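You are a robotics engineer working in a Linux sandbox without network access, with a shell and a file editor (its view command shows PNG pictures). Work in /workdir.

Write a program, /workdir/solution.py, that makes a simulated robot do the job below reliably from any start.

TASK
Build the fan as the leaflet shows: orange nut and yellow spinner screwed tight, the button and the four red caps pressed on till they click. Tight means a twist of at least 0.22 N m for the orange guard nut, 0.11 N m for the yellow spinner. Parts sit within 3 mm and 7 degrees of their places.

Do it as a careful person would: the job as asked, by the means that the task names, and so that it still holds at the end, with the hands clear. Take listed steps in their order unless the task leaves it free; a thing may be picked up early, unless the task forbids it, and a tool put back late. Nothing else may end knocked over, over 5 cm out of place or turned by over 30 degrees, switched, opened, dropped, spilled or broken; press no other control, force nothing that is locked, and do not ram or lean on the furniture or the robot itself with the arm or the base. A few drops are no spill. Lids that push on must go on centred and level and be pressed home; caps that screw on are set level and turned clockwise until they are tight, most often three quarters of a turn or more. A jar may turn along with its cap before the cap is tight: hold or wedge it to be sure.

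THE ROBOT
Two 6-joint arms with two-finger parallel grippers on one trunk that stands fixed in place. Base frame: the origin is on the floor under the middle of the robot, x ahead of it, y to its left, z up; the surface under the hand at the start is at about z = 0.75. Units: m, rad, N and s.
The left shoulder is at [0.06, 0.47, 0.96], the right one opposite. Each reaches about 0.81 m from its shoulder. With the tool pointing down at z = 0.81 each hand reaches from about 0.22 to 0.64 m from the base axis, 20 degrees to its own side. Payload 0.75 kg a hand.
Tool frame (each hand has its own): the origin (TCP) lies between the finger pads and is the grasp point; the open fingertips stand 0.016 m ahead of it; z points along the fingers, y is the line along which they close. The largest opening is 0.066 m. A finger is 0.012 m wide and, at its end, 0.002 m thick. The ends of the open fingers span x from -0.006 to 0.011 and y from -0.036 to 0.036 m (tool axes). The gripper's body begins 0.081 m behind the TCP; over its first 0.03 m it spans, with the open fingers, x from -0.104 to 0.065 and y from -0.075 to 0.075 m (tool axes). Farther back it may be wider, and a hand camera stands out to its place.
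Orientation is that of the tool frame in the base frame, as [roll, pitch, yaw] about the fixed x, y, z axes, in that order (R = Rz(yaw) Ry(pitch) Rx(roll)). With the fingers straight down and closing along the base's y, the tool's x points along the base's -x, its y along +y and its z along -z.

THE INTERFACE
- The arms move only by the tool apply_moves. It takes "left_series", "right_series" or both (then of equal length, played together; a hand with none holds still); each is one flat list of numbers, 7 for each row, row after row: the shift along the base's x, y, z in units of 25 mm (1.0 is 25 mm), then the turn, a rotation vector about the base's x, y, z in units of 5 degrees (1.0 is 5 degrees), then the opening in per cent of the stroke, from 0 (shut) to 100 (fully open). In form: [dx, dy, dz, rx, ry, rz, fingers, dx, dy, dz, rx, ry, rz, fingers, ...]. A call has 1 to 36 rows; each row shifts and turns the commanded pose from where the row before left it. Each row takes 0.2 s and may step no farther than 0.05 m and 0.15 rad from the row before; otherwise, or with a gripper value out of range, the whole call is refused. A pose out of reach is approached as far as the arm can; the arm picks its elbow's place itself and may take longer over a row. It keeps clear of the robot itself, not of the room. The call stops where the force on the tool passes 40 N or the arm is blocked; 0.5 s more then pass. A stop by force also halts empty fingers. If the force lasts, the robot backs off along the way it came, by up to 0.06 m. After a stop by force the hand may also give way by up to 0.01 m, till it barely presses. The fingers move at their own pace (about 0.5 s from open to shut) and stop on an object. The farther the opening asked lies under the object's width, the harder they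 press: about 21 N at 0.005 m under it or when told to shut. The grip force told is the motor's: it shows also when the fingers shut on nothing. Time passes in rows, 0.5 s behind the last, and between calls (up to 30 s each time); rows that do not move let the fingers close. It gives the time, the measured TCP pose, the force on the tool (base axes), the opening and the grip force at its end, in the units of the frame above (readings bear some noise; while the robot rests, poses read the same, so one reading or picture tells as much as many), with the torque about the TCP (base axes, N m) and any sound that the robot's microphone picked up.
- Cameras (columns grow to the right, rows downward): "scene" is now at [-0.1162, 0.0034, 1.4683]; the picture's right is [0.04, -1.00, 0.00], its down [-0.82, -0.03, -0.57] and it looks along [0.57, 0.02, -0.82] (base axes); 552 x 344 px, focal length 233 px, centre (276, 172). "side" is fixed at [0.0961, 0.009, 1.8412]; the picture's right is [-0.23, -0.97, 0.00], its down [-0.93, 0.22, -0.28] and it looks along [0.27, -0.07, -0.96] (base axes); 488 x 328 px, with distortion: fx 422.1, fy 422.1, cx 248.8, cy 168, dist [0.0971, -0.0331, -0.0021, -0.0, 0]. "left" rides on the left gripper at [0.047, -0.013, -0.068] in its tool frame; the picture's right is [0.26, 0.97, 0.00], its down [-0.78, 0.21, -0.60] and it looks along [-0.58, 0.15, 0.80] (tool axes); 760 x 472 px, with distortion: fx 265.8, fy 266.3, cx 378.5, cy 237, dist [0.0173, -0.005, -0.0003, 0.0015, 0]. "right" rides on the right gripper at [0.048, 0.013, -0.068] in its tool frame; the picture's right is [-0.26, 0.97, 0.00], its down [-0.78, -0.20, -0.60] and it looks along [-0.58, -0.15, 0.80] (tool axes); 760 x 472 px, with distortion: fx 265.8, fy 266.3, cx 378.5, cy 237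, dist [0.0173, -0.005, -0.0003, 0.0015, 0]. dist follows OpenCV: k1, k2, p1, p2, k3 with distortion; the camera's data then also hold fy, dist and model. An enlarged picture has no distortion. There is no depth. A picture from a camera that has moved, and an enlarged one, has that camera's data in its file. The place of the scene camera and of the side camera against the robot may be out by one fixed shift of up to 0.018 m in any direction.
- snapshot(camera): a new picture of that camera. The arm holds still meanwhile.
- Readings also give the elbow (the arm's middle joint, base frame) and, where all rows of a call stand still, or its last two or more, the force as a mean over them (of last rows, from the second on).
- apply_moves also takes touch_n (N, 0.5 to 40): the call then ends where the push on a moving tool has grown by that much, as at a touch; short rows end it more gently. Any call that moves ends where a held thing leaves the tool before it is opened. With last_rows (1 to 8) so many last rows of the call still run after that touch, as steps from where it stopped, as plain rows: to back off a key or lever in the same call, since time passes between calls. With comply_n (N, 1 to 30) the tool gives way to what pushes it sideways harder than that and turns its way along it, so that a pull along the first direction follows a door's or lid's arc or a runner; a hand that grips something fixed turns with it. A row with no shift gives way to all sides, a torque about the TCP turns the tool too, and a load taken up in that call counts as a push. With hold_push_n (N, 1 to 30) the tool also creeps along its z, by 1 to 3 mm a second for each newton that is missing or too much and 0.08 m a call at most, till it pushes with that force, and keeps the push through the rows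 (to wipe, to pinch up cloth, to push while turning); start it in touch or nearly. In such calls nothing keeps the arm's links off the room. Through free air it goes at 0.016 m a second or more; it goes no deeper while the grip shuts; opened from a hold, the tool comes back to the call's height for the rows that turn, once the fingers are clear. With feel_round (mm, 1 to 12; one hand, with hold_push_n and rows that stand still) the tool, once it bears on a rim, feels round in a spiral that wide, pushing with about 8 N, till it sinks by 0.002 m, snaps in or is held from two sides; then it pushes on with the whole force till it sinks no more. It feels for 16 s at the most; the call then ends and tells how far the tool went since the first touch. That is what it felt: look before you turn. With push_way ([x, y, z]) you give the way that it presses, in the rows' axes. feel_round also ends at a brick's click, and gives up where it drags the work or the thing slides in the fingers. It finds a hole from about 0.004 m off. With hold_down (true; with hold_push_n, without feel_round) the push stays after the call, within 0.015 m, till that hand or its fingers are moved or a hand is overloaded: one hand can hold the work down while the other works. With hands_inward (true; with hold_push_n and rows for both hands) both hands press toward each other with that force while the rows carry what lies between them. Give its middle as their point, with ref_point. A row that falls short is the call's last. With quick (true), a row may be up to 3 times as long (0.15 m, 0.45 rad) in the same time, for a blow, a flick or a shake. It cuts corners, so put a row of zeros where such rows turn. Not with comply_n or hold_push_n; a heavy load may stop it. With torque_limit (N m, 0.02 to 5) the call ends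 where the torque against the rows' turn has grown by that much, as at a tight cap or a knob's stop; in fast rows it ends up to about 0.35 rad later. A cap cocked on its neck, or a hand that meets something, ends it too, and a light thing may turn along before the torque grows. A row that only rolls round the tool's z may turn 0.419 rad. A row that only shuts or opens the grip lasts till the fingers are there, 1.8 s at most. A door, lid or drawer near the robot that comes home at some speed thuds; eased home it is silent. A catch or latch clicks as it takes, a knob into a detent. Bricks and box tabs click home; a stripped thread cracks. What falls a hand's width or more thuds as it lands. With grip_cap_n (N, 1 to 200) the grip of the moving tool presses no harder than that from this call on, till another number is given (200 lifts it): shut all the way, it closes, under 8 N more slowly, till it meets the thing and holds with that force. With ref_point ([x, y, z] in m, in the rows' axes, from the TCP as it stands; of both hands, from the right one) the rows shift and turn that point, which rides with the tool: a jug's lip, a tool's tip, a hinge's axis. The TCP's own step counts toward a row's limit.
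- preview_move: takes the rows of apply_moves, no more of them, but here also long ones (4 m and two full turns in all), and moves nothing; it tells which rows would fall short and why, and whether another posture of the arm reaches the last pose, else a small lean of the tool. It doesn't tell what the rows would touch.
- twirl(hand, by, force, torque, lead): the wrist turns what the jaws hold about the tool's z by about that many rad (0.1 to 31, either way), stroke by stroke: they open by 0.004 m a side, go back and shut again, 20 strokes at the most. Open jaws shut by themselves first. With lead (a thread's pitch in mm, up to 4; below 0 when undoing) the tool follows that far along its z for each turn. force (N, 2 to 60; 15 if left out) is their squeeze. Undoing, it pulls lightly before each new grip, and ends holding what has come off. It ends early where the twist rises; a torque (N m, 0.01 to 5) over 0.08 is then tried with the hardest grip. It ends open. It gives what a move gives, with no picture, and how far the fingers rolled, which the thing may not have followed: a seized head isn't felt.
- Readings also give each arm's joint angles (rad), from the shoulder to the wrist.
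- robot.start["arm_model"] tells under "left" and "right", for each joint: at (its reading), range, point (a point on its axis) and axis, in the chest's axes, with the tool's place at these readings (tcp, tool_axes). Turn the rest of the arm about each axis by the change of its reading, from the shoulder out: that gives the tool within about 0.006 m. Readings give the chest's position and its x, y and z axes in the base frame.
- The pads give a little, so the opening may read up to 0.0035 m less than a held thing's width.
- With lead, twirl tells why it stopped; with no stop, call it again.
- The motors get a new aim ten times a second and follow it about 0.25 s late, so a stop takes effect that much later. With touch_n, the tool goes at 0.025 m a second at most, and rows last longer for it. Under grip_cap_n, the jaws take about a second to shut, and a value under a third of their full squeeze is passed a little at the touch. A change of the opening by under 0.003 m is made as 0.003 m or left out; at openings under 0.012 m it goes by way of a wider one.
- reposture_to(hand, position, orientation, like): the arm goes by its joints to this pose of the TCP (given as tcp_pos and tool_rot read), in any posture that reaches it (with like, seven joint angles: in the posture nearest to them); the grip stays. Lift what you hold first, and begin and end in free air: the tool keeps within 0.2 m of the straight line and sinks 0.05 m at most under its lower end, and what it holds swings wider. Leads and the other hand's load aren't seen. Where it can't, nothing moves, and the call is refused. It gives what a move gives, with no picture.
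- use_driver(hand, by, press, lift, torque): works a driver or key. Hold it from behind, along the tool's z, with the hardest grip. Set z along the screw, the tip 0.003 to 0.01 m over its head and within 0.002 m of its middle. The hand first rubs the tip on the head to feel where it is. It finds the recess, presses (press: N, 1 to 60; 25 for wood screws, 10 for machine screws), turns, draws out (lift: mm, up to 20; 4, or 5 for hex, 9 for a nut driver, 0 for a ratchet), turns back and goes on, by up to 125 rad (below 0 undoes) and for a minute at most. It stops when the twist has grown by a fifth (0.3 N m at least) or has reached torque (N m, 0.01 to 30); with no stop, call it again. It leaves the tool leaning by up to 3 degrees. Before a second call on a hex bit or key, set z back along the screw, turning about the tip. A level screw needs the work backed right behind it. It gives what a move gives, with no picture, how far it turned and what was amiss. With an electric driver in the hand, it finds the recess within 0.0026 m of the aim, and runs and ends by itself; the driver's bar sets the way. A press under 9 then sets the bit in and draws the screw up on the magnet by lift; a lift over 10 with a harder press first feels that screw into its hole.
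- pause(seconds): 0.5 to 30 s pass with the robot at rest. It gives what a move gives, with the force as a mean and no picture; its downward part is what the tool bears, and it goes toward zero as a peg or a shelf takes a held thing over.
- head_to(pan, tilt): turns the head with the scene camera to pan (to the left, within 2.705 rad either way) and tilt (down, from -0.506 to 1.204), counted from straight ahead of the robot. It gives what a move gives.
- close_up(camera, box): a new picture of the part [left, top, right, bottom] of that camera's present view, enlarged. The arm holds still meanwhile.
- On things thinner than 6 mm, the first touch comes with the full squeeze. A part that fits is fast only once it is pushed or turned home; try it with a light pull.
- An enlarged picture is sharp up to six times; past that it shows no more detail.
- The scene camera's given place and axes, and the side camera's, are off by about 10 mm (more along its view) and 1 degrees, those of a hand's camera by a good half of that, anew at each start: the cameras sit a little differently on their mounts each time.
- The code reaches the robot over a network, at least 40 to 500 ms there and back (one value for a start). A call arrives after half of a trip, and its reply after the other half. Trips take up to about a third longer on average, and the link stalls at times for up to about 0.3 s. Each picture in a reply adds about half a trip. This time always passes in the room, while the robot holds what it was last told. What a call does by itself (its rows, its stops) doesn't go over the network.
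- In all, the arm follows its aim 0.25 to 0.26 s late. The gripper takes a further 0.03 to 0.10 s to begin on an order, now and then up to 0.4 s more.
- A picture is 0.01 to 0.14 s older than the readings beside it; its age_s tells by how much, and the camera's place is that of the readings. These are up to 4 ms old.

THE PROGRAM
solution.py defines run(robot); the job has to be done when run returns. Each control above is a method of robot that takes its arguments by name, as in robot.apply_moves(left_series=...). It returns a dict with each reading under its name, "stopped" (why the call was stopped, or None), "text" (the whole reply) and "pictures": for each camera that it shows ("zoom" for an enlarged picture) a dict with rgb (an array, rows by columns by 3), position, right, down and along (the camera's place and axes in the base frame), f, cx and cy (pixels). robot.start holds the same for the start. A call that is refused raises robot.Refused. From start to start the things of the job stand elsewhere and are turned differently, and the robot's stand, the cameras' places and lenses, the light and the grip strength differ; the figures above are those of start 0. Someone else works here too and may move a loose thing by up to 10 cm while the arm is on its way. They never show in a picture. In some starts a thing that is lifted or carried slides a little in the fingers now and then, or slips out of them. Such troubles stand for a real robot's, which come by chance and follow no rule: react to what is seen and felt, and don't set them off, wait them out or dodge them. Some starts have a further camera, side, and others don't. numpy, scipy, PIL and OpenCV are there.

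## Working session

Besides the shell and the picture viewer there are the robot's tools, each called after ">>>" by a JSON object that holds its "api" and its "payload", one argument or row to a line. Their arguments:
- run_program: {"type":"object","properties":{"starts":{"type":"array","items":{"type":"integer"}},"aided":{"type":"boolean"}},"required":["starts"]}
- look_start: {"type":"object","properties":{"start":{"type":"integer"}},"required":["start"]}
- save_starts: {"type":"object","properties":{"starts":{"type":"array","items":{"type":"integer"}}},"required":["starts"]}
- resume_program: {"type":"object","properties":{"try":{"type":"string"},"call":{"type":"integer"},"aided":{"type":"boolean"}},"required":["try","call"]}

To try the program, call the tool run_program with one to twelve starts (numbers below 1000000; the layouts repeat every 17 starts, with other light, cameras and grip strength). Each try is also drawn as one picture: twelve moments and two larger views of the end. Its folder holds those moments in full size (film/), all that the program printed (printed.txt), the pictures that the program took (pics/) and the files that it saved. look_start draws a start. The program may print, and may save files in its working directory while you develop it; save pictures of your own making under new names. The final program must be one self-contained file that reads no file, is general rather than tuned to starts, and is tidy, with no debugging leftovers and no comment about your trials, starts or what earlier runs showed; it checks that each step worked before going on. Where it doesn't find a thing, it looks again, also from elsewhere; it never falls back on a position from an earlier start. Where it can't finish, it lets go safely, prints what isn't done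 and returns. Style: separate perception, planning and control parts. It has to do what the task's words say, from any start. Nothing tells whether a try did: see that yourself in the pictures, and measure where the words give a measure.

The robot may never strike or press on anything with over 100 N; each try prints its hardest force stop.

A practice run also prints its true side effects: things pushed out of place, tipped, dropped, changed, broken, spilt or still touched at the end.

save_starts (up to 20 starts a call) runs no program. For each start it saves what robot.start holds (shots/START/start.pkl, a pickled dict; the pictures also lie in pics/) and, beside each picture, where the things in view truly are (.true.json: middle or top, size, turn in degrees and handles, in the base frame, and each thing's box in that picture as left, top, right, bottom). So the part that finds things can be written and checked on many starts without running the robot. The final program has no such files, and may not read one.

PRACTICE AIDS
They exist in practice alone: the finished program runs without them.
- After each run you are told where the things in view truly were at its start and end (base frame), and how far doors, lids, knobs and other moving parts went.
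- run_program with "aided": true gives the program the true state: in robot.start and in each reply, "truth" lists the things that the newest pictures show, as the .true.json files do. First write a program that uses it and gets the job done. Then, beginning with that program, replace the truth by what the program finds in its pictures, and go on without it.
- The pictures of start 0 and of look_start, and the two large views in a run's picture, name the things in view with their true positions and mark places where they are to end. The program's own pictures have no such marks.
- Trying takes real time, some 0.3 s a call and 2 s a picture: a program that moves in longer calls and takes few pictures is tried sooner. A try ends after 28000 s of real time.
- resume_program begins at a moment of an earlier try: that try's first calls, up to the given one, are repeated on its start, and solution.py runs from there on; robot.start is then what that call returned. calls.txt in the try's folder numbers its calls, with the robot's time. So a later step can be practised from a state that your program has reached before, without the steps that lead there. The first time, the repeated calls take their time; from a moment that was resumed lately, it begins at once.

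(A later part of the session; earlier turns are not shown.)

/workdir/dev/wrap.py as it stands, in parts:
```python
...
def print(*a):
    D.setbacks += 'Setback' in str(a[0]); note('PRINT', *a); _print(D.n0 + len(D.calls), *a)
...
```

>>> {"api": "run_program", "payload": {
  "starts": [24,25,26,27,28,29,30,31,32,33,34,35],
  "aided": true
}}

```text
start 24: the program ran to its end; ended at 1250 s after 897 calls; force stops 0; side effects: none; picture: runs/063_start24/film.png
truly, at the start (base frame, m): fan foot with motor middle [0.486, 0.095, 0.835], turned 82.0 degrees; rear guard middle [0.55, 0.41, 0.785], turned -90.0 degrees; blue propeller middle [0.42, 0.265, 0.771], turned -90.0 degrees; front guard middle [0.621, -0.241, 0.784], turned -127.0 degrees; black push button middle [0.466, -0.029, 0.766], turned -123.0 degrees; orange guard nut middle [0.586, -0.041, 0.764], turned -114.0 degrees; yellow spinner middle [0.378, -0.093, 0.768], turned 105.0 degrees; red guard cap middle [0.346, -0.211, 0.766], turned -108.0 degrees; red guard cap middle [0.376, -0.31, 0.758], turned -5.0 degrees; red guard cap middle [0.47, -0.122, 0.766], turned -161.0 degrees; red guard cap middle [0.437, -0.265, 0.766], turned 79.0 degrees; fan parts board middle [0.495, 0.11, 0.754], turned -90.0 degrees
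truly, at the end (base frame, m): fan foot with motor middle [0.429, -0.09, 0.835], turned 61.0 degrees; rear guard middle [0.403, -0.075, 0.88], turned 151.0 degrees; blue propeller middle [0.403, -0.075, 0.888], turned 124.0 degrees; front guard middle [0.403, -0.075, 0.922], turned -118.0 degrees; black push button middle [0.491, -0.123, 0.788], turned -105.0 degrees; orange guard nut middle [0.403, -0.075, 0.862], turned 29.0 degrees; yellow spinner middle [0.403, -0.075, 0.913], turned 15.0 degrees; red guard cap middle [0.431, -0.17, 0.908], turned -91.0 degrees; red guard cap middle [0.375, 0.02, 0.908], turned 32.0 degrees; red guard cap middle [0.308, -0.103, 0.908], turned 70.0 degrees; red guard cap middle [0.498, -0.047, 0.908], turned -40.0 degrees; clothes peg jaw middle [0.55, -0.579, 0.86], turned to -0.0 degrees (shut 0.0, open 18.0); clothes peg middle [0.561, -0.579, 0.86], turned -89.0 degrees; clothes peg jaw middle [0.589, -0.579, 0.86], turned to -0.0 degrees (shut 0.0, open 18.0); clothes peg middle [0.599, -0.579, 0.86], turned -92.0 degrees; clothes peg jaw middle [0.582, -0.665, 0.86], turned to -0.0 degrees (shut 0.0, open 18.0)
truly, parts that move: clothes peg jaw turns from 0 (shut) to 18 (open) degrees: -0 at the start, -0 to -0 on the way, -0 at the end; clothes peg jaw turns from 0 (shut) to 18 (open) degrees: -0 at the start, -0 to -0 on the way, -0 at the end; tumble dryer water tank slides from 0 (shut) to 200 (open) mm: 0 at the start, 0 to 0 on the way, 0 at the end; clothes peg jaw turns from 0 (shut) to 18 (open) degrees: -0 at the start, -0 to -0 on the way, -0 at the end; clothes peg jaw turns from 0 (shut) to 18 (open) degrees: -0 at the start, -0 to -0 on the way, -0 at the end; clothes peg jaw turns from 0 (shut) to 18 (open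) degrees: -0 at the start, -0 to -0 on the way, -0 at the end; clothes peg jaw turns from 0 (shut) to 18 (open) degrees: -0 at the start, -0 to -0 on the way, -0 at the end; clothes peg jaw turns from 0 (shut) to 18 (open) degrees: -0 at the start, -0 to -0 on the way, -0 at the end
897 The fan is built.
calls 897 cpu 289 wall 1471

start 25: the program ran to its end; ended at 1344 s after 858 calls; force stops 0; side effects: none; picture: runs/063_start25/film.png
truly, at the start (base frame, m): fan foot with motor middle [0.556, 0.011, 0.835], turned -90.0 degrees; rear guard middle [0.599, 0.362, 0.785], turned 86.0 degrees; blue propeller middle [0.47, 0.165, 0.771], turned -90.0 degrees; front guard middle [0.636, -0.346, 0.785], turned 18.0 degrees; black push button middle [0.497, -0.133, 0.766], turned 62.0 degrees; orange guard nut middle [0.615, -0.135, 0.764], turned -90.0 degrees; yellow spinner middle [0.431, -0.159, 0.768], turned 33.0 degrees; red guard cap middle [0.563, -0.173, 0.766], turned 160.0 degrees; red guard cap middle [0.409, -0.264, 0.766], turned -123.0 degrees; red guard cap middle [0.401, -0.23, 0.766], turned -170.0 degrees; red guard cap middle [0.464, -0.384, 0.766], turned 78.0 degrees; fan parts board middle [0.545, 0.01, 0.754], turned -90.0 degrees
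truly, at the end (base frame, m): fan foot with motor middle [0.437, -0.071, 0.835], turned -136.0 degrees; rear guard middle [0.457, -0.093, 0.88], turned -46.0 degrees; blue propeller middle [0.457, -0.094, 0.888], turned -24.0 degrees; front guard middle [0.457, -0.094, 0.922], turned 44.0 degrees; black push button middle [0.387, -0.022, 0.788], turned -3.0 degrees; orange guard nut middle [0.457, -0.094, 0.862], turned 60.0 degrees; yellow spinner middle [0.457, -0.094, 0.913], turned -40.0 degrees; red guard cap middle [0.456, -0.192, 0.908], turned -104.0 degrees; red guard cap middle [0.556, -0.095, 0.908], turned 130.0 degrees; red guard cap middle [0.459, 0.006, 0.908], turned -162.0 degrees; red guard cap middle [0.358, -0.092, 0.908], turned 47.0 degrees; clothes peg middle [0.611, -0.679, 0.86], turned -89.0 degrees; clothes peg jaw middle [0.638, -0.679, 0.86], turned to -0.0 degrees (shut 0.0, open 18.0)
truly, parts that move: clothes peg jaw turns from 0 (shut) to 18 (open) degrees: -0 at the start, -0 to -0 on the way, -0 at the end; clothes peg jaw turns from 0 (shut) to 18 (open) degrees: -0 at the start, -0 to -0 on the way, -0 at the end; clothes peg jaw turns from 0 (shut) to 18 (open) degrees: -0 at the start, -0 to -0 on the way, -0 at the end; tumble dryer water tank slides from 0 (shut) to 200 (open) mm: 0 at the start, 0 to 0 on the way, 0 at the end; clothes peg jaw turns from 0 (shut) to 18 (open) degrees: -0 at the start, -0 to -0 on the way, -0 at the end
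262 Setback: the rear guard does not show in the hand.
858 The fan is built.
calls 858 cpu 123 wall 1264

start 26: the program ran to its end; ended at 1042 s after 742 calls; force stops 0; side effects: none; picture: runs/063_start26/film.png
truly, at the start (base frame, m): fan foot with motor middle [0.456, -0.039, 0.835], turned -90.0 degrees; rear guard middle [0.5, 0.26, 0.785], turned -90.0 degrees; blue propeller middle [0.37, 0.115, 0.771], turned -90.0 degrees; front guard middle [0.564, -0.386, 0.785], turned 29.0 degrees; black push button middle [0.292, -0.006, 0.766], turned -169.0 degrees; orange guard nut middle [0.586, -0.182, 0.764], turned 124.0 degrees; yellow spinner middle [0.294, -0.114, 0.768], turned -51.0 degrees; red guard cap middle [0.295, -0.411, 0.766], turned 100.0 degrees; red guard cap middle [0.38, -0.399, 0.766], turned 116.0 degrees; red guard cap middle [0.395, -0.482, 0.759], turned -45.0 degrees; red guard cap middle [0.339, -0.426, 0.766], turned -139.0 degrees; fan parts board middle [0.445, -0.04, 0.754], turned -90.0 degrees; desk fan leaflet middle [0.764, 0.003, 0.883], turned -92.0 degrees
truly, at the end (base frame, m): fan foot with motor middle [0.326, -0.093, 0.834], turned -87.0 degrees; rear guard middle [0.354, -0.092, 0.879], turned 3.0 degrees; blue propeller middle [0.355, -0.092, 0.888], turned 30.0 degrees; front guard middle [0.353, -0.093, 0.922], turned 93.0 degrees; black push button middle [0.257, -0.098, 0.786], turned -122.0 degrees; orange guard nut middle [0.355, -0.093, 0.862], turned 132.0 degrees; yellow spinner middle [0.354, -0.093, 0.913], turned -20.0 degrees; red guard cap middle [0.28, -0.026, 0.906], turned -138.0 degrees; red guard cap middle [0.427, -0.159, 0.909], turned 57.0 degrees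; red guard cap middle [0.287, -0.166, 0.906], turned 2.0 degrees; red guard cap middle [0.42, -0.019, 0.909], turned 43.0 degrees; clothes peg jaw middle [0.5, -0.729, 0.86], turned to -0.0 degrees (shut 0.0, open 18.0); clothes peg middle [0.511, -0.729, 0.86], turned -89.0 degrees; clothes peg jaw middle [0.583, -0.73, 0.86], turned to -0.0 degrees (shut 0.0, open 18.0); tumble dryer water tank middle [0.508, -0.762, 0.768], slid to 0.0 (shut 0.0, open 0.2)
truly, parts that move: clothes peg jaw turns from 0 (shut) to 18 (open) degrees: -0 at the start, -0 to -0 on the way, -0 at the end; clothes peg jaw turns from 0 (shut) to 18 (open) degrees: -0 at the start, -0 to -0 on the way, -0 at the end; clothes peg jaw turns from 0 (shut) to 18 (open) degrees: -0 at the start, -0 to -0 on the way, -0 at the end; clothes peg jaw turns from 0 (shut) to 18 (open) degrees: -0 at the start, -0 to -0 on the way, -0 at the end; clothes peg jaw turns from 0 (shut) to 18 (open) degrees: -0 at the start, -0 to -0 on the way, -0 at the end; tumble dryer water tank slides from 0 (shut) to 200 (open) mm: 0 at the start, 0 to 0 on the way, 0 at the end; clothes peg jaw turns from 0 (shut) to 18 (open) degrees: -0 at the start, -0 to -0 on the way, -0 at the end; clothes peg jaw turns from 0 (shut) to 18 (open) degrees: -0 at the start, -0 to -0 on the way, -0 at the end
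742 The fan is built.
calls 742 cpu 116 wall 1096

start 27: the program ran to its end; ended at 1330 s after 909 calls; force stops 0; side effects: none; picture: runs/063_start27/film.png
truly, at the start (base frame, m): fan foot with motor middle [0.505, 0.112, 0.835], turned -90.0 degrees; rear guard middle [0.55, 0.41, 0.785], turned -90.0 degrees; blue propeller middle [0.373, 0.34, 0.771], turned 178.0 degrees; front guard middle [0.609, -0.223, 0.785], turned -73.0 degrees; black push button middle [0.343, 0.067, 0.766], turned -127.0 degrees; orange guard nut middle [0.595, -0.046, 0.764], turned -45.0 degrees; yellow spinner middle [0.342, -0.088, 0.768], turned -134.0 degrees; red guard cap middle [0.443, -0.089, 0.766], turned -66.0 degrees; red guard cap middle [0.366, -0.184, 0.766], turned 38.0 degrees; red guard cap middle [0.418, -0.182, 0.766], turned -7.0 degrees; red guard cap middle [0.41, -0.282, 0.766], turned 75.0 degrees; fan parts board middle [0.495, 0.11, 0.754], turned -90.0 degrees
truly, at the end (base frame, m): fan foot with motor middle [0.388, -0.028, 0.835], turned -110.0 degrees; rear guard middle [0.415, -0.039, 0.879], turned 160.0 degrees; blue propeller middle [0.415, -0.039, 0.888], turned -137.0 degrees; front guard middle [0.415, -0.038, 0.922], turned -20.0 degrees; black push button middle [0.322, -0.006, 0.786], turned 162.0 degrees; orange guard nut middle [0.415, -0.039, 0.862], turned 1.0 degrees; yellow spinner middle [0.414, -0.039, 0.913], turned -153.0 degrees; red guard cap middle [0.325, -0.081, 0.906], turned -60.0 degrees; red guard cap middle [0.504, 0.004, 0.908], turned -28.0 degrees; red guard cap middle [0.372, 0.051, 0.906], turned 34.0 degrees; red guard cap middle [0.456, -0.128, 0.908], turned 152.0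 degrees; clothes peg jaw middle [0.55, -0.579, 0.86], turned to -0.0 degrees (shut 0.0, open 18.0); clothes peg middle [0.561, -0.579, 0.86], turned -89.0 degrees; clothes peg jaw middle [0.589, -0.579, 0.86], turned to -0.0 degrees (shut 0.0, open 18.0); clothes peg middle [0.599, -0.579, 0.86], turned -92.0 degrees; clothes peg jaw middle [0.582, -0.665, 0.86], turned to -0.0 degrees (shut 0.0, open 18.0)
truly, parts that move: clothes peg jaw turns from 0 (shut) to 18 (open) degrees: -0 at the start, -0 to -0 on the way, -0 at the end; tumble dryer water tank slides from 0 (shut) to 200 (open) mm: 0 at the start, 0 to 0 on the way, 0 at the end; clothes peg jaw turns from 0 (shut) to 18 (open) degrees: -0 at the start, -0 to -0 on the way, -0 at the end; clothes peg jaw turns from 0 (shut) to 18 (open) degrees: -0 at the start, -0 to -0 on the way, -0 at the end; clothes peg jaw turns from 0 (shut) to 18 (open) degrees: -0 at the start, -0 to -0 on the way, -0 at the end; clothes peg jaw turns from 0 (shut) to 18 (open) degrees: -0 at the start, -0 to -0 on the way, -0 at the end; clothes peg jaw turns from 0 (shut) to 18 (open) degrees: -0 at the start, -0 to -0 on the way, -0 at the end
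909 The fan is built.
calls 909 cpu 171 wall 1352

start 28: the program ran to its end; ended at 1107 s after 760 calls; force stops 0; side effects: none; picture: runs/063_start28/film.png
truly, at the start (base frame, m): fan foot with motor middle [0.527, 0.018, 0.835], turned 179.0 degrees; rear guard middle [0.5, 0.31, 0.785], turned -90.0 degrees; blue propeller middle [0.37, 0.165, 0.771], turned -90.0 degrees; front guard middle [0.554, -0.361, 0.784], turned 114.0 degrees; black push button middle [0.281, -0.171, 0.763], turned 16.0 degrees; orange guard nut middle [0.517, -0.181, 0.764], turned -88.0 degrees; yellow spinner middle [0.292, -0.013, 0.768], turned -148.0 degrees; red guard cap middle [0.377, -0.054, 0.766], turned 64.0 degrees; red guard cap middle [0.305, -0.223, 0.766], turned -11.0 degrees; red guard cap middle [0.395, -0.236, 0.766], turned -117.0 degrees; red guard cap middle [0.301, -0.316, 0.766], turned -54.0 degrees; fan parts board middle [0.445, 0.01, 0.754], turned -90.0 degrees; clothes peg jaw middle [0.5, -0.679, 0.86], turned to -0.0 degrees (shut 0.0, open 18.0); clothes peg middle [0.511, -0.679, 0.86], turned -89.0 degrees; clothes peg jaw middle [0.538, -0.679, 0.86], turned to -0.0 degrees (shut 0.0, open 18.0); clothes peg middle [0.549, -0.679, 0.86], turned -92.0 degrees
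truly, at the end (base frame, m): fan foot with motor middle [0.341, -0.039, 0.835], turned -151.0 degrees; rear guard middle [0.353, -0.065, 0.88], turned -61.0 degrees; blue propeller middle [0.354, -0.066, 0.888], turned -34.0 degrees; front guard middle [0.354, -0.066, 0.922], turned -151.0 degrees; black push button middle [0.305, 0.022, 0.788], turned 119.0 degrees; orange guard nut middle [0.354, -0.066, 0.862], turned -131.0 degrees; yellow spinner middle [0.354, -0.066, 0.913], turned -145.0 degrees; red guard cap middle [0.258, -0.038, 0.908], turned -15.0 degrees; red guard cap middle [0.381, 0.03, 0.908], turned -28.0 degrees; red guard cap middle [0.448, -0.093, 0.908], turned 107.0 degrees; red guard cap middle [0.326, -0.16, 0.908], turned 171.0 degrees; clothes peg jaw middle [0.5, -0.679, 0.86], turned to -0.0 degrees (shut 0.0, open 18.0); clothes peg middle [0.511, -0.679, 0.86], turned -89.0 degrees; clothes peg jaw middle [0.538, -0.679, 0.86], turned to -0.0 degrees (shut 0.0, open 18.0); clothes peg middle [0.549, -0.679, 0.86], turned -92.0 degrees; clothes peg middle [0.499, -0.768, 0.86], turned -85.0 degrees
truly, parts that move: clothes peg jaw turns from 0 (shut) to 18 (open) degrees: -0 at the start, -0 to -0 on the way, -0 at the end; clothes peg jaw turns from 0 (shut) to 18 (open) degrees: -0 at the start, -0 to -0 on the way, -0 at the end; clothes peg jaw turns from 0 (shut) to 18 (open) degrees: -0 at the start, -0 to -0 on the way, -0 at the end; clothes peg jaw turns from 0 (shut) to 18 (open) degrees: -0 at the start, -0 to -0 on the way, -0 at the end; clothes peg jaw turns from 0 (shut) to 18 (open) degrees: -0 at the start, -0 to -0 on the way, -0 at the end; clothes peg jaw turns from 0 (shut) to 18 (open) degrees: -0 at the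 start, -0 to -0 on the way, -0 at the end
760 The fan is built.
calls 760 cpu 131 wall 1185

start 29: the program ran to its end; ended at 1200 s after 811 calls; force stops 0; side effects: none; picture: runs/063_start29/film.png
truly, at the start (base frame, m): fan foot with motor middle [0.536, 0.165, 0.835], turned -90.0 degrees; rear guard middle [0.5, 0.46, 0.785], turned -90.0 degrees; blue propeller middle [0.37, 0.315, 0.771], turned -90.0 degrees; front guard middle [0.548, -0.224, 0.784], turned 32.0 degrees; black push button middle [0.298, -0.019, 0.766], turned 140.0 degrees; orange guard nut middle [0.544, -0.009, 0.764], turned -71.0 degrees; yellow spinner middle [0.358, 0.002, 0.768], turned 33.0 degrees; red guard cap middle [0.34, 0.091, 0.766], turned -11.0 degrees; red guard cap middle [0.302, -0.165, 0.766], turned -111.0 degrees; red guard cap middle [0.322, -0.228, 0.766], turned 70.0 degrees; red guard cap middle [0.369, -0.103, 0.766], turned 162.0 degrees; fan parts board middle [0.445, 0.16, 0.754], turned -90.0 degrees
truly, at the end (base frame, m): fan foot with motor middle [0.33, 0.088, 0.835], turned -60.0 degrees; rear guard middle [0.357, 0.101, 0.879], turned -150.0 degrees; blue propeller middle [0.356, 0.101, 0.888], turned -149.0 degrees; front guard middle [0.357, 0.101, 0.922], turned 120.0 degrees; black push button middle [0.271, 0.052, 0.786], turned 134.0 degrees; orange guard nut middle [0.356, 0.101, 0.862], turned -38.0 degrees; yellow spinner middle [0.356, 0.101, 0.913], turned -28.0 degrees; red guard cap middle [0.331, 0.005, 0.906], turned -81.0 degrees; red guard cap middle [0.452, 0.076, 0.908], turned -92.0 degrees; red guard cap middle [0.26, 0.126, 0.906], turned -136.0 degrees; red guard cap middle [0.381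, 0.197, 0.908], turned 72.0 degrees; clothes peg jaw middle [0.5, -0.529, 0.86], turned to -0.0 degrees (shut 0.0, open 18.0); clothes peg middle [0.511, -0.529, 0.86], turned -89.0 degrees; clothes peg middle [0.499, -0.618, 0.86], turned -85.0 degrees; clothes peg jaw middle [0.539, -0.529, 0.86], turned to -0.0 degrees (shut 0.0, open 18.0); clothes peg middle [0.549, -0.529, 0.86], turned -92.0 degrees
truly, parts that move: clothes peg jaw turns from 0 (shut) to 18 (open) degrees: -0 at the start, -0 to -0 on the way, -0 at the end; clothes peg jaw turns from 0 (shut) to 18 (open) degrees: -0 at the start, -0 to -0 on the way, -0 at the end; clothes peg jaw turns from 0 (shut) to 18 (open) degrees: -0 at the start, -0 to -0 on the way, -0 at the end; clothes peg jaw turns from 0 (shut) to 18 (open) degrees: -0 at the start, -0 to -0 on the way, -0 at the end; clothes peg jaw turns from 0 (shut) to 18 (open) degrees: -0 at the start, -0 to -0 on the way, -0 at the end; clothes peg jaw turns from 0 (shut) to 18 (open) degrees: -0 at the start, -0 to -0 on the way, -0 at the end; clothes peg jaw turns from 0 (shut) to 18 (open) degrees: -0 at the start, -0 to -0 on the way, -0 at the end; tumble dryer water tank slides from 0 (shut) to 200 (open) mm: 0 at the start, 0 to 0 on the way, 0 at the end
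811 The fan is built.
calls 811 cpu 135 wall 1210

start 30: the program ran to its end; ended at 16 s after 13 calls; force stops 0; side effects: none; picture: runs/063_start30/film.png
truly, at the start (base frame, m): fan foot with motor middle [0.456, 0.161, 0.835], turned -90.0 degrees; rear guard middle [0.5, 0.46, 0.785], turned -90.0 degrees; blue propeller middle [0.37, 0.315, 0.771], turned -90.0 degrees; front guard middle [0.52, -0.147, 0.785], turned 100.0 degrees; black push button middle [0.301, -0.046, 0.766], turned 148.0 degrees; orange guard nut middle [0.558, 0.009, 0.764], turned 4.0 degrees; yellow spinner middle [0.298, 0.194, 0.768], turned 65.0 degrees; red guard cap middle [0.431, -0.013, 0.766], turned 4.0 degrees; red guard cap middle [0.379, -0.075, 0.766], turned -42.0 degrees; red guard cap middle [0.365, -0.186, 0.766], turned -137.0 degrees; red guard cap middle [0.333, -0.271, 0.759], turned -74.0 degrees; fan parts board middle [0.445, 0.16, 0.754], turned -90.0 degrees
truly, at the end (base frame, m): fan foot with motor middle [0.456, 0.161, 0.835], turned -90.0 degrees; rear guard middle [0.5, 0.46, 0.785], turned -90.0 degrees; blue propeller middle [0.37, 0.315, 0.771], turned -90.0 degrees; front guard middle [0.52, -0.147, 0.785], turned 100.0 degrees; black push button middle [0.301, -0.046, 0.766], turned 148.0 degrees; orange guard nut middle [0.558, 0.009, 0.764], turned 4.0 degrees; yellow spinner middle [0.298, 0.194, 0.768], turned 65.0 degrees; red guard cap middle [0.431, -0.013, 0.766], turned 4.0 degrees; red guard cap middle [0.379, -0.075, 0.766], turned -42.0 degrees; red guard cap middle [0.365, -0.186, 0.766], turned -137.0 degrees; red guard cap middle [0.333, -0.271, 0.759], turned -74.0 degrees; clothes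 peg jaw middle [0.5, -0.529, 0.86], turned to -0.0 degrees (shut 0.0, open 18.0); clothes peg middle [0.511, -0.529, 0.86], turned -89.0 degrees; clothes peg middle [0.499, -0.618, 0.86], turned -85.0 degrees; clothes peg jaw middle [0.538, -0.529, 0.86], turned to -0.0 degrees (shut 0.0, open 18.0); clothes peg middle [0.549, -0.529, 0.86], turned -92.0 degrees
truly, parts that move: clothes peg jaw turns from 0 (shut) to 18 (open) degrees: -0 at the start, -0 to -0 on the way, -0 at the end; clothes peg jaw turns from 0 (shut) to 18 (open) degrees: -0 at the start, -0 to -0 on the way, -0 at the end; clothes peg jaw turns from 0 (shut) to 18 (open) degrees: -0 at the start, -0 to -0 on the way, -0 at the end; clothes peg jaw turns from 0 (shut) to 18 (open) degrees: -0 at the start, -0 to -0 on the way, -0 at the end
13 Stopped: the board or the fan's foot is nowhere to be seen.
13 Not done: button, rear guard, nut, propeller, spinner, front guard, cap, cap, cap, cap.
calls 13 cpu 1 wall 7

start 31: the program ran to its end; ended at 1038 s after 722 calls; force stops 0; side effects: none; picture: runs/063_start31/film.png
truly, at the start (base frame, m): fan foot with motor middle [0.456, 0.111, 0.835], turned -90.0 degrees; rear guard middle [0.498, 0.49, 0.785], turned -170.0 degrees; blue propeller middle [0.453, 0.288, 0.771], turned -164.0 degrees; front guard middle [0.534, -0.271, 0.784], turned -152.0 degrees; black push button middle [0.417, -0.074, 0.766], turned 16.0 degrees; orange guard nut middle [0.582, -0.105, 0.764], turned -153.0 degrees; yellow spinner middle [0.353, -0.067, 0.768], turned 25.0 degrees; red guard cap middle [0.299, -0.149, 0.766], turned 30.0 degrees; red guard cap middle [0.477, -0.12, 0.766], turned -101.0 degrees; red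 guard cap middle [0.512, -0.111, 0.766], turned 90.0 degrees; red guard cap middle [0.329, -0.263, 0.766], turned -45.0 degrees; fan parts board middle [0.445, 0.11, 0.754], turned -90.0 degrees
truly, at the end (base frame, m): fan foot with motor middle [0.335, 0.102, 0.835], turned -111.0 degrees; rear guard middle [0.362, 0.09, 0.879], turned 158.0 degrees; blue propeller middle [0.361, 0.09, 0.888], turned 156.0 degrees; front guard middle [0.361, 0.091, 0.922], turned -22.0 degrees; black push button middle [0.269, 0.126, 0.786], turned 63.0 degrees; orange guard nut middle [0.361, 0.09, 0.862], turned -138.0 degrees; yellow spinner middle [0.361, 0.09, 0.913], turned -34.0 degrees; red guard cap middle [0.452, 0.129, 0.908], turned -20.0 degrees; red guard cap middle [0.4, -0.001, 0.908], turned -12.0 degrees; red guard cap middle [0.27, 0.051, 0.906], turned 89.0 degrees; red guard cap middle [0.322, 0.181, 0.906], turned -130.0 degrees; clothes peg jaw middle [0.5, -0.579, 0.86], turned to -0.0 degrees (shut 0.0, open 18.0); clothes peg middle [0.511, -0.579, 0.86], turned -89.0 degrees; clothes peg jaw middle [0.538, -0.579, 0.86], turned to -0.0 degrees (shut 0.0, open 18.0); clothes peg middle [0.499, -0.668, 0.86], turned -85.0 degrees; clothes peg middle [0.549, -0.579, 0.86], turned -92.0 degrees
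truly, parts that move: clothes peg jaw turns from 0 (shut) to 18 (open) degrees: -0 at the start, -0 to -0 on the way, -0 at the end; clothes peg jaw turns from 0 (shut) to 18 (open) degrees: -0 at the start, -0 to -0 on the way, -0 at the end; clothes peg jaw turns from 0 (shut) to 18 (open) degrees: -0 at the start, -0 to -0 on the way, -0 at the end; tumble dryer water tank slides from 0 (shut) to 200 (open) mm: 0 at the start, 0 to 0 on the way, 0 at the end; clothes peg jaw turns from 0 (shut) to 18 (open) degrees: -0 at the start, -0 to -0 on the way, -0 at the end; clothes peg jaw turns from 0 (shut) to 18 (open) degrees: -0 at the start, -0 to -0 on the way, -0 at the end; clothes peg jaw turns from 0 (shut) to 18 (open) degrees: -0 at the start, -0 to -0 on the way, -0 at the end; clothes peg jaw turns from 0 (shut) to 18 (open) degrees: -0 at the start, -0 to -0 on the way, -0 at the end
722 The fan is built.
calls 722 cpu 132 wall 1128

start 32: the program ran to its end; ended at 1037 s after 702 calls; force stops 0; side effects: none; picture: runs/063_start32/film.png
truly, at the start (base frame, m): fan foot with motor middle [0.456, 0.061, 0.835], turned -90.0 degrees; rear guard middle [0.5, 0.405, 0.785], turned 176.0 degrees; blue propeller middle [0.37, 0.215, 0.771], turned -90.0 degrees; front guard middle [0.53, -0.258, 0.785], turned 14.0 degrees; black push button middle [0.295, -0.254, 0.766], turned 145.0 degrees; orange guard nut middle [0.569, -0.093, 0.764], turned -20.0 degrees; yellow spinner middle [0.359, -0.057, 0.768], turned 53.0 degrees; red guard cap middle [0.292, 0.078, 0.766], turned 100.0 degrees; red guard cap middle [0.336, -0.349, 0.759], turned -91.0 degrees; red guard cap middle [0.377, -0.197, 0.766], turned 92.0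 degrees; red guard cap middle [0.376, -0.281, 0.766], turned -18.0 degrees; fan parts board middle [0.445, 0.06, 0.754], turned -90.0 degrees; clothes peg jaw middle [0.5, -0.629, 0.86], turned to -0.0 degrees (shut 0.0, open 18.0); clothes peg middle [0.511, -0.629, 0.86], turned -89.0 degrees; clothes peg jaw middle [0.538, -0.629, 0.86], turned to -0.0 degrees (shut 0.0, open 18.0)
truly, at the end (base frame, m): fan foot with motor middle [0.347, -0.065, 0.835], turned -71.0 degrees; rear guard middle [0.375, -0.057, 0.88], turned -161.0 degrees; blue propeller middle [0.375, -0.057, 0.888], turned 150.0 degrees; front guard middle [0.375, -0.057, 0.922], turned 19.0 degrees; black push button middle [0.28, -0.089, 0.788], turned 112.0 degrees; orange guard nut middle [0.375, -0.057, 0.862], turned -15.0 degrees; yellow spinner middle [0.375, -0.057, 0.913], turned 78.0 degrees; red guard cap middle [0.418, 0.032, 0.908], turned 62.0 degrees; red guard cap middle [0.463, -0.1, 0.908], turned -141.0 degrees; red guard cap middle [0.286, -0.013, 0.908], turned -46.0 degrees; red guard cap middle [0.331, -0.145, 0.908], turned 11.0 degrees; clothes peg jaw middle [0.5, -0.629, 0.86], turned to -0.0 degrees (shut 0.0, open 18.0); clothes peg middle [0.511, -0.629, 0.86], turned -89.0 degrees; clothes peg jaw middle [0.538, -0.629, 0.86], turned to -0.0 degrees (shut 0.0, open 18.0); clothes peg middle [0.549, -0.629, 0.86], turned -92.0 degrees; clothes peg jaw middle [0.583, -0.63, 0.86], turned to -0.0 degrees (shut 0.0, open 18.0)
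truly, parts that move: clothes peg jaw turns from 0 (shut) to 18 (open) degrees: -0 at the start, -0 to -0 on the way, -0 at the end; clothes peg jaw turns from 0 (shut) to 18 (open) degrees: -0 at the start, -0 to -0 on the way, -0 at the end; clothes peg jaw turns from 0 (shut) to 18 (open) degrees: -0 at the start, -0 to -0 on the way, -0 at the end; clothes peg jaw turns from 0 (shut) to 18 (open) degrees: -0 at the start, -0 to -0 on the way, -0 at the end; tumble dryer water tank slides from 0 (shut) to 200 (open) mm: 0 at the start, 0 to 0 on the way, 0 at the end; clothes peg jaw turns from 0 (shut) to 18 (open) degrees: -0 at the start, -0 to -0 on the way, -0 at the end; clothes peg jaw turns from 0 (shut) to 18 (open) degrees: -0 at the start, -0 to -0 on the way, -0 at the end; clothes peg jaw turns from 0 (shut) to 18 (open) degrees: -0 at the start, -0 to -0 on the way, -0 at the end
66 Setback: the button is not where it was.
702 The fan is built.
calls 702 cpu 117 wall 1135

start 33: the program ran to its end; ended at 1179 s after 875 calls; force stops 0; side effects: none; picture: runs/063_start33/film.png
truly, at the start (base frame, m): fan foot with motor middle [0.456, 0.011, 0.835], turned -90.0 degrees; rear guard middle [0.5, 0.31, 0.785], turned -90.0 degrees; blue propeller middle [0.37, 0.165, 0.771], turned -90.0 degrees; front guard middle [0.539, -0.327, 0.785], turned -7.0 degrees; black push button middle [0.328, -0.014, 0.766], turned 74.0 degrees; orange guard nut middle [0.607, -0.137, 0.763], turned 80.0 degrees; yellow spinner middle [0.35, -0.153, 0.768], turned 159.0 degrees; red guard cap middle [0.313, 0.028, 0.766], turned 91.0 degrees; red guard cap middle [0.387, -0.426, 0.759], turned 113.0 degrees; red guard cap middle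 [0.376, -0.272, 0.766], turned -94.0 degrees; red guard cap middle [0.306, -0.22, 0.766], turned -36.0 degrees; fan parts board middle [0.445, 0.01, 0.754], turned -90.0 degrees; clothes peg jaw middle [0.5, -0.679, 0.86], turned to -0.0 degrees (shut 0.0, open 18.0); clothes peg middle [0.511, -0.679, 0.86], turned -89.0 degrees; clothes peg jaw middle [0.538, -0.679, 0.86], turned to -0.0 degrees (shut 0.0, open 18.0); clothes peg middle [0.549, -0.679, 0.86], turned -92.0 degrees
truly, at the end (base frame, m): fan foot with motor middle [0.332, -0.039, 0.834], turned -72.0 degrees; rear guard middle [0.36, -0.031, 0.879], turned -73.0 degrees; blue propeller middle [0.36, -0.031, 0.888], turned -46.0 degrees; front guard middle [0.359, -0.031, 0.922], turned 107.0 degrees; black push button middle [0.266, -0.062, 0.786], turned 106.0 degrees; orange guard nut middle [0.36, -0.031, 0.862], turned -92.0 degrees; yellow spinner middle [0.359, -0.031, 0.913], turned -95.0 degrees; red guard cap middle [0.406, 0.057, 0.908], turned 32.0 degrees; red guard cap middle [0.446, -0.077, 0.908], turned -89.0 degrees; red guard cap middle [0.313, -0.118, 0.906], turned -66.0 degrees; red guard cap middle [0.272, 0.016, 0.906], turned 106.0 degrees; clothes peg jaw middle [0.5, -0.679, 0.86], turned to -0.0 degrees (shut 0.0, open 18.0); clothes peg middle [0.511, -0.679, 0.86], turned -89.0 degrees; clothes peg jaw middle [0.538, -0.679, 0.86], turned to -0.0 degrees (shut 0.0, open 18.0); clothes peg middle [0.549, -0.679, 0.86], turned -92.0 degrees; clothes peg middle [0.499, -0.768, 0.86], turned -85.0 degrees
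truly, parts that move: clothes peg jaw turns from 0 (shut) to 18 (open) degrees: -0 at the start, -0 to -0 on the way, -0 at the end; clothes peg jaw turns from 0 (shut) to 18 (open) degrees: -0 at the start, -0 to -0 on the way, -0 at the end; clothes peg jaw turns from 0 (shut) to 18 (open) degrees: -0 at the start, -0 to -0 on the way, -0 at the end; clothes peg jaw turns from 0 (shut) to 18 (open) degrees: -0 at the start, -0 to -0 on the way, -0 at the end; clothes peg jaw turns from 0 (shut) to 18 (open) degrees: -0 at the start, -0 to -0 on the way, -0 at the end; tumble dryer water tank slides from 0 (shut) to 200 (open) mm: 0 at the start, 0 to 0 on the way, 0 at the end
753 Setback: the cap is not where it was.
875 The fan is built.
calls 875 cpu 151 wall 1267

start 34: the program ran to its end; ended at 1072 s after 789 calls; force stops 0; side effects: none; picture: runs/063_start34/film.png
truly, at the start (base frame, m): fan foot with motor middle [0.523, -0.029, 0.835], turned -69.0 degrees; rear guard middle [0.5, 0.31, 0.785], turned -90.0 degrees; blue propeller middle [0.37, 0.165, 0.771], turned -90.0 degrees; front guard middle [0.471, -0.379, 0.785], turned -17.0 degrees; black push button middle [0.455, -0.199, 0.766], turned 150.0 degrees; orange guard nut middle [0.57, -0.19, 0.764], turned 85.0 degrees; yellow spinner middle [0.291, -0.168, 0.768], turned 87.0 degrees; red guard cap middle [0.275, -0.148, 0.758], turned 86.0 degrees; red guard cap middle [0.311, -0.371, 0.766], turned 111.0 degrees; red guard cap middle [0.39, -0.234, 0.766], turned 35.0 degrees; red guard cap middle [0.314, -0.29, 0.766], turned 68.0 degrees; clothes peg jaw middle [0.5, -0.679, 0.86], turned to -0.0 degrees (shut 0.0, open 18.0); clothes peg middle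 [0.511, -0.679, 0.86], turned -89.0 degrees; fan parts board middle [0.445, 0.01, 0.754], turned -90.0 degrees; clothes peg jaw middle [0.538, -0.679, 0.86], turned to -0.0 degrees (shut 0.0, open 18.0); clothes peg middle [0.549, -0.679, 0.86], turned -92.0 degrees
truly, at the end (base frame, m): fan foot with motor middle [0.333, -0.082, 0.835], turned -29.0 degrees; rear guard middle [0.349, -0.057, 0.88], turned 150.0 degrees; blue propeller middle [0.349, -0.057, 0.888], turned -32.0 degrees; front guard middle [0.35, -0.057, 0.922], turned 60.0 degrees; black push button middle [0.3, -0.144, 0.788], turned -35.0 degrees; orange guard nut middle [0.349, -0.057, 0.862], turned 112.0 degrees; yellow spinner middle [0.349, -0.057, 0.913], turned 19.0 degrees; red guard cap middle [0.376, -0.152, 0.908], turned -66.0 degrees; red guard cap middle [0.445, -0.031, 0.908], turned -65.0 degrees; red guard cap middle [0.254, -0.083, 0.908], turned 128.0 degrees; red guard cap middle [0.323, 0.039, 0.908], turned -26.0 degrees; clothes peg jaw middle [0.5, -0.679, 0.86], turned to -0.0 degrees (shut 0.0, open 18.0); clothes peg middle [0.511, -0.679, 0.86], turned -89.0 degrees; clothes peg jaw middle [0.538, -0.679, 0.86], turned to -0.0 degrees (shut 0.0, open 18.0); clothes peg middle [0.549, -0.679, 0.86], turned -92.0 degrees; clothes peg jaw middle [0.583, -0.68, 0.86], turned to -0.0 degrees (shut 0.0, open 18.0)
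truly, parts that move: clothes peg jaw turns from 0 (shut) to 18 (open) degrees: -0 at the start, -0 to -0 on the way, -0 at the end; clothes peg jaw turns from 0 (shut) to 18 (open) degrees: -0 at the start, -0 to -0 on the way, -0 at the end; clothes peg jaw turns from 0 (shut) to 18 (open) degrees: -0 at the start, -0 to -0 on the way, -0 at the end; clothes peg jaw turns from 0 (shut) to 18 (open) degrees: -0 at the start, -0 to -0 on the way, -0 at the end; tumble dryer water tank slides from 0 (shut) to 200 (open) mm: 0 at the start, 0 to 0 on the way, 0 at the end; clothes peg jaw turns from 0 (shut) to 18 (open) degrees: -0 at the start, -0 to -0 on the way, -0 at the end
403 Setback: the propeller is not where it was.
789 The fan is built.
calls 789 cpu 209 wall 1326

start 35: the program ran to its end; ended at 1158 s after 765 calls; force stops 0; side effects: none; picture: runs/063_start35/film.png
truly, at the start (base frame, m): fan foot with motor middle [0.571, 0.133, 0.835], turned 93.0 degrees; rear guard middle [0.55, 0.46, 0.785], turned -90.0 degrees; blue propeller middle [0.42, 0.315, 0.771], turned -90.0 degrees; front guard middle [0.55, -0.14, 0.785], turned -90.0 degrees; black push button middle [0.343, 0.2, 0.766], turned 128.0 degrees; orange guard nut middle [0.585, 0.018, 0.764], turned 38.0 degrees; yellow spinner middle [0.343, -0.16, 0.768], turned -38.0 degrees; red guard cap middle [0.319, -0.048, 0.758], turned 94.0 degrees; red guard cap middle [0.474, -0.284, 0.759], turned 68.0 degrees; red guard cap middle [0.378, -0.098, 0.766], turned -32.0 degrees; red guard cap middle [0.418, -0.171, 0.766], turned -108.0 degrees; fan parts board middle [0.495, 0.16, 0.754], turned -90.0 degrees
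truly, at the end (base frame, m): fan foot with motor middle [0.436, 0.07, 0.835], turned 78.0 degrees; rear guard middle [0.407, 0.077, 0.88], turned -102.0 degrees; blue propeller middle [0.407, 0.077, 0.888], turned -120.0 degrees; front guard middle [0.406, 0.077, 0.922], turned -12.0 degrees; black push button middle [0.505, 0.057, 0.788], turned 24.0 degrees; orange guard nut middle [0.407, 0.078, 0.862], turned 3.0 degrees; yellow spinner middle [0.407, 0.078, 0.913], turned 25.0 degrees; red guard cap middle [0.49, 0.131, 0.908], turned -103.0 degrees; red guard cap middle [0.46, -0.006, 0.908], turned -24.0 degrees; red guard cap middle [0.353, 0.16, 0.908], turned -79.0 degrees; red guard cap middle [0.324, 0.023, 0.908], turned -165.0 degrees; clothes peg jaw middle [0.55, -0.529, 0.86], turned to -0.0 degrees (shut 0.0, open 18.0); clothes peg middle [0.561, -0.529, 0.86], turned -89.0 degrees; clothes peg middle [0.549, -0.618, 0.86], turned -85.0 degrees; clothes peg jaw middle [0.588, -0.529, 0.86], turned to -0.0 degrees (shut 0.0, open 18.0); clothes peg middle [0.599, -0.529, 0.86], turned -92.0 degrees
truly, parts that move: clothes peg jaw turns from 0 (shut) to 18 (open) degrees: -0 at the start, -0 to -0 on the way, -0 at the end; clothes peg jaw turns from 0 (shut) to 18 (open) degrees: -0 at the start, -0 to -0 on the way, -0 at the end; clothes peg jaw turns from 0 (shut) to 18 (open) degrees: -0 at the start, -0 to -0 on the way, -0 at the end; clothes peg jaw turns from 0 (shut) to 18 (open) degrees: -0 at the start, -0 to -0 on the way, -0 at the end; clothes peg jaw turns from 0 (shut) to 18 (open) degrees: -0 at the start, -0 to -0 on the way, -0 at the end; clothes peg jaw turns from 0 (shut) to 18 (open) degrees: -0 at the start, -0 to -0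 on the way, -0 at the end; tumble dryer water tank slides from 0 (shut) to 200 (open) mm: 0 at the start, 0 to 0 on the way, 0 at the end
765 The fan is built.
calls 765 cpu 152 wall 1246
```

```bash
cd /workdir; ls runs/063_start30/pics | head -30; cat runs/063_start30/trace.txt | cut -c1-200; python - <<'E'
import cv2,glob,numpy as np
fs=sorted(glob.glob('/workdir/runs/063_start30/pics/*scene.png'))
ims=[cv2.imread(f) for f in fs[:4]]
print(fs[:4],[i.shape for i in ims])
while len(ims)<4: ims.append(np.zeros_like(ims[0]))
cv2.imwrite('/workdir/tmp/m.png',np.vstack([np.hstack(ims[:2]),np.hstack(ims[2:4])]))
E
```

```text
000_left.json
000_left.png
000_right.json
000_right.png
000_scene.json
000_scene.png
000_side.json
000_side.png
008_scene.json
008_scene.png
009_scene.json
009_scene.png
011_scene.json
011_scene.png
012_scene.json
012_scene.png
014_scene.json
014_scene.png
015_scene.json
015_scene.png
   7 shot 0 scene 1
  10 shot 1 scene 1
  13 shot 2 scene 1
  13 PRINT Stopped: the board or the fan's foot is nowhere to be seen.
  13 PRINT Not done: button, rear guard, nut, propeller, spinner, front guard, cap, cap, cap, cap.
  13 end cpu 1 wall 7
['/workdir/runs/063_start30/pics/000_scene.png', '/workdir/runs/063_start30/pics/008_scene.png', '/workdir/runs/063_start30/pics/009_scene.png', '/workdir/runs/063_start30/pics/011_scene.png'] [(344, 552, 3), (344, 552, 3), (344, 552, 3), (344, 552, 3)]
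```

View /workdir/tmp/m.png

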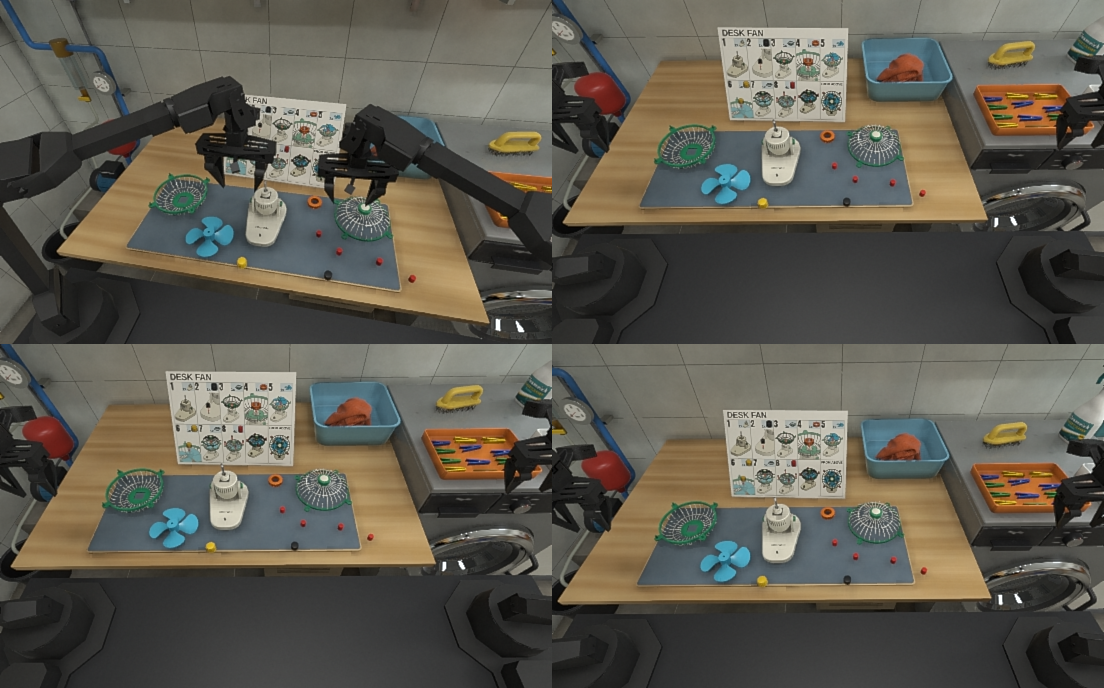

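```bash
cd /workdir; sed -n 1,110p src/e_vision.py
```

```text
# ======================================================================================
# Perception: pictures, paints and the fitting of shapes to edges
# ======================================================================================

MAT_COLOUR = np.array([85.0, 95.0, 103.0])
RIBBED = (ORANGE, YELLOW)       # the paints of the parts that have fine ribs, which their shapes leave out


class View:
    """A picture as a pinhole camera took it. Camera axes: x right, y down, z along the view."""

    def __init__(self, picture, gains=1.0):
        self.f, self.centre = picture["f"], np.array([picture["cx"], picture["cy"]]) - 0.5
        rgb = picture["rgb"]
        if "dist" in picture:
            lens = np.array([[self.f, 0, self.centre[0]], [0, picture["fy"], self.centre[1]], [0, 0, 1]])
            pinhole = lens.copy()
            pinhole[1, 1] = self.f
            maps = cv2.initUndistortRectifyMap(lens, np.asarray(picture["dist"], float), None, pinhole,
                                               rgb.shape[1::-1], cv2.CV_32F)
            rgb = cv2.remap(rgb, *maps, cv2.INTER_CUBIC, borderMode=cv2.BORDER_REPLICATE)
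        self.rgb = (rgb * gains).astype(np.float32)
        self.size = np.array(rgb.shape[1::-1])
        axes = np.stack([picture["right"], picture["down"], picture["along"]], 1)
        self.told = pose(picture["position"], Rotation.from_matrix(axes).as_matrix())

    def project(self, points):
        return points[..., :2] / np.maximum(points[..., 2:], 1e-4) * self.f + self.centre

    def rays(self, pixels):
        flat = (np.asarray(pixels, float) - self.centre) / self.f
        return np.concatenate([flat, np.ones_like(flat[..., :1])], -1)

    def inside(self, pixels, margin=0):
        return ((pixels >= margin) & (pixels <= self.size - 1 - margin)).all(-1)

    def box_around(self, points):
        """The box, shaped like the picture, that holds these points; no smaller than is worth enlarging."""
        pixels = self.project(points)
        low, high = pixels.min(0), pixels.max(0)
        half = np.clip(((high - low) / self.size).max(), 1 / 6, 0.99) * self.size / 2
        middle = np.clip((low + high) / 2, half, self.size - half)
        return [int(x) for x in (*(middle - half), *(middle + half))]

    def colours(self, pixels):
        """The colours at a two-dimensional array of pixels."""
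        return cv2.remap(self.rgb, pixels.astype(np.float32), None, cv2.INTER_LINEAR,
                         borderMode=cv2.BORDER_REPLICATE)


def likeness(rgb, paint):
    """How much white-balanced colours look like a paint, from 0 to 1."""
    logs = np.log(rgb + 10)
    u, v = logs[..., 0] - logs[..., 1], logs[..., 2] - logs[..., 1]
    if paint == GREEN:
        score = np.minimum((-u - 0.08) / 0.35, (0.04 - v) / 0.2)
    elif paint == BLUE:
        score = np.minimum((-u - 0.18) / 0.3, (v + 0.08) / 0.12)
    elif paint == RED:
        score = np.minimum((u - 0.28) / 0.4, (v + 0.6) / 0.25)
    elif paint == ORANGE:
        score = np.minimum((u - 0.3) / 0.17, (-v - 0.35) / 0.3)
    elif paint == YELLOW:
        score = np.minimum((-v - 0.45) / 0.35, (0.48 - u) / 0.12)
    elif paint == WOOD:
        score = np.minimum((u - 0.08) / 0.12, (-v - 0.15) / 0.15)
    elif paint == CREAM:
        light = rgb.mean(-1)
        score = np.maximum((light - 110) / 60, np.minimum((u - v + 0.1) / 0.18, (light - 40) / 30))
        score = np.minimum(score, (0.36 - np.hypot(u - 0.03, v + 0.05)) / 0.12)
    else:
        score = np.minimum((92 - rgb.max(-1)) / 45, (0.45 - np.hypot(u, v)) / 0.2)
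    return np.clip(score, 0, 1)


def first_hits(rays, bodies):
    """The depth and paint of what each ray meets first among (mesh, pose in the camera) bodies."""
    depth, paint = np.full(len(rays), np.inf), np.full(len(rays), BACKDROP)
    rays32 = rays.astype(np.float32)
    for mesh, place in bodies:
        eye = inverse(place)[:3, 3]
        facing = np.flatnonzero(np.sum((eye - mesh.centres) * mesh.normals, 1) > 0)
        quads = apply(place, mesh.points)[mesh.faces[facing]]
        walls = unit(np.cross(quads, np.roll(quads, -1, 1))).astype(np.float32)
        within = rays32 @ walls[:, 0].T <= 1e-6
        for k in (1, 2, 3):
            within &= rays32 @ walls[:, k].T <= 1e-6
        r, q = np.nonzero(within)
        normals = mesh.normals[facing[q]] @ place[:3, :3].T
        reach = np.sum(normals * quads[q, 0], 1) / np.minimum(np.sum(normals * rays[r], 1), -1e-9)
        reach[reach <= 0] = np.inf
        np.minimum.at(depth, r, reach)
        nearest = np.isfinite(reach) & (reach == depth[r])
        paint[r[nearest]] = mesh.paints[facing[q[nearest]]]
    return depth, paint


@dataclass
class Outline:
    """Points on the visible paint borders of a shape in one view."""
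    view: View
    edges: np.ndarray       # the mesh edge of each point, running with the shape on its left
    along: np.ndarray       # where on that edge, from 0 to 1
    inner: np.ndarray       # the paint on the shape's side
    outer: np.ndarray       # the paint beyond

    def locate(self, mesh, place):
        """The points in the camera frame, their pixels and the outward normals in the picture."""
        start, end = (apply(place, mesh.points[self.edges[:, k]]) for k in (0, 1))
        points = start + self.along[:, None] * (end - start)
```

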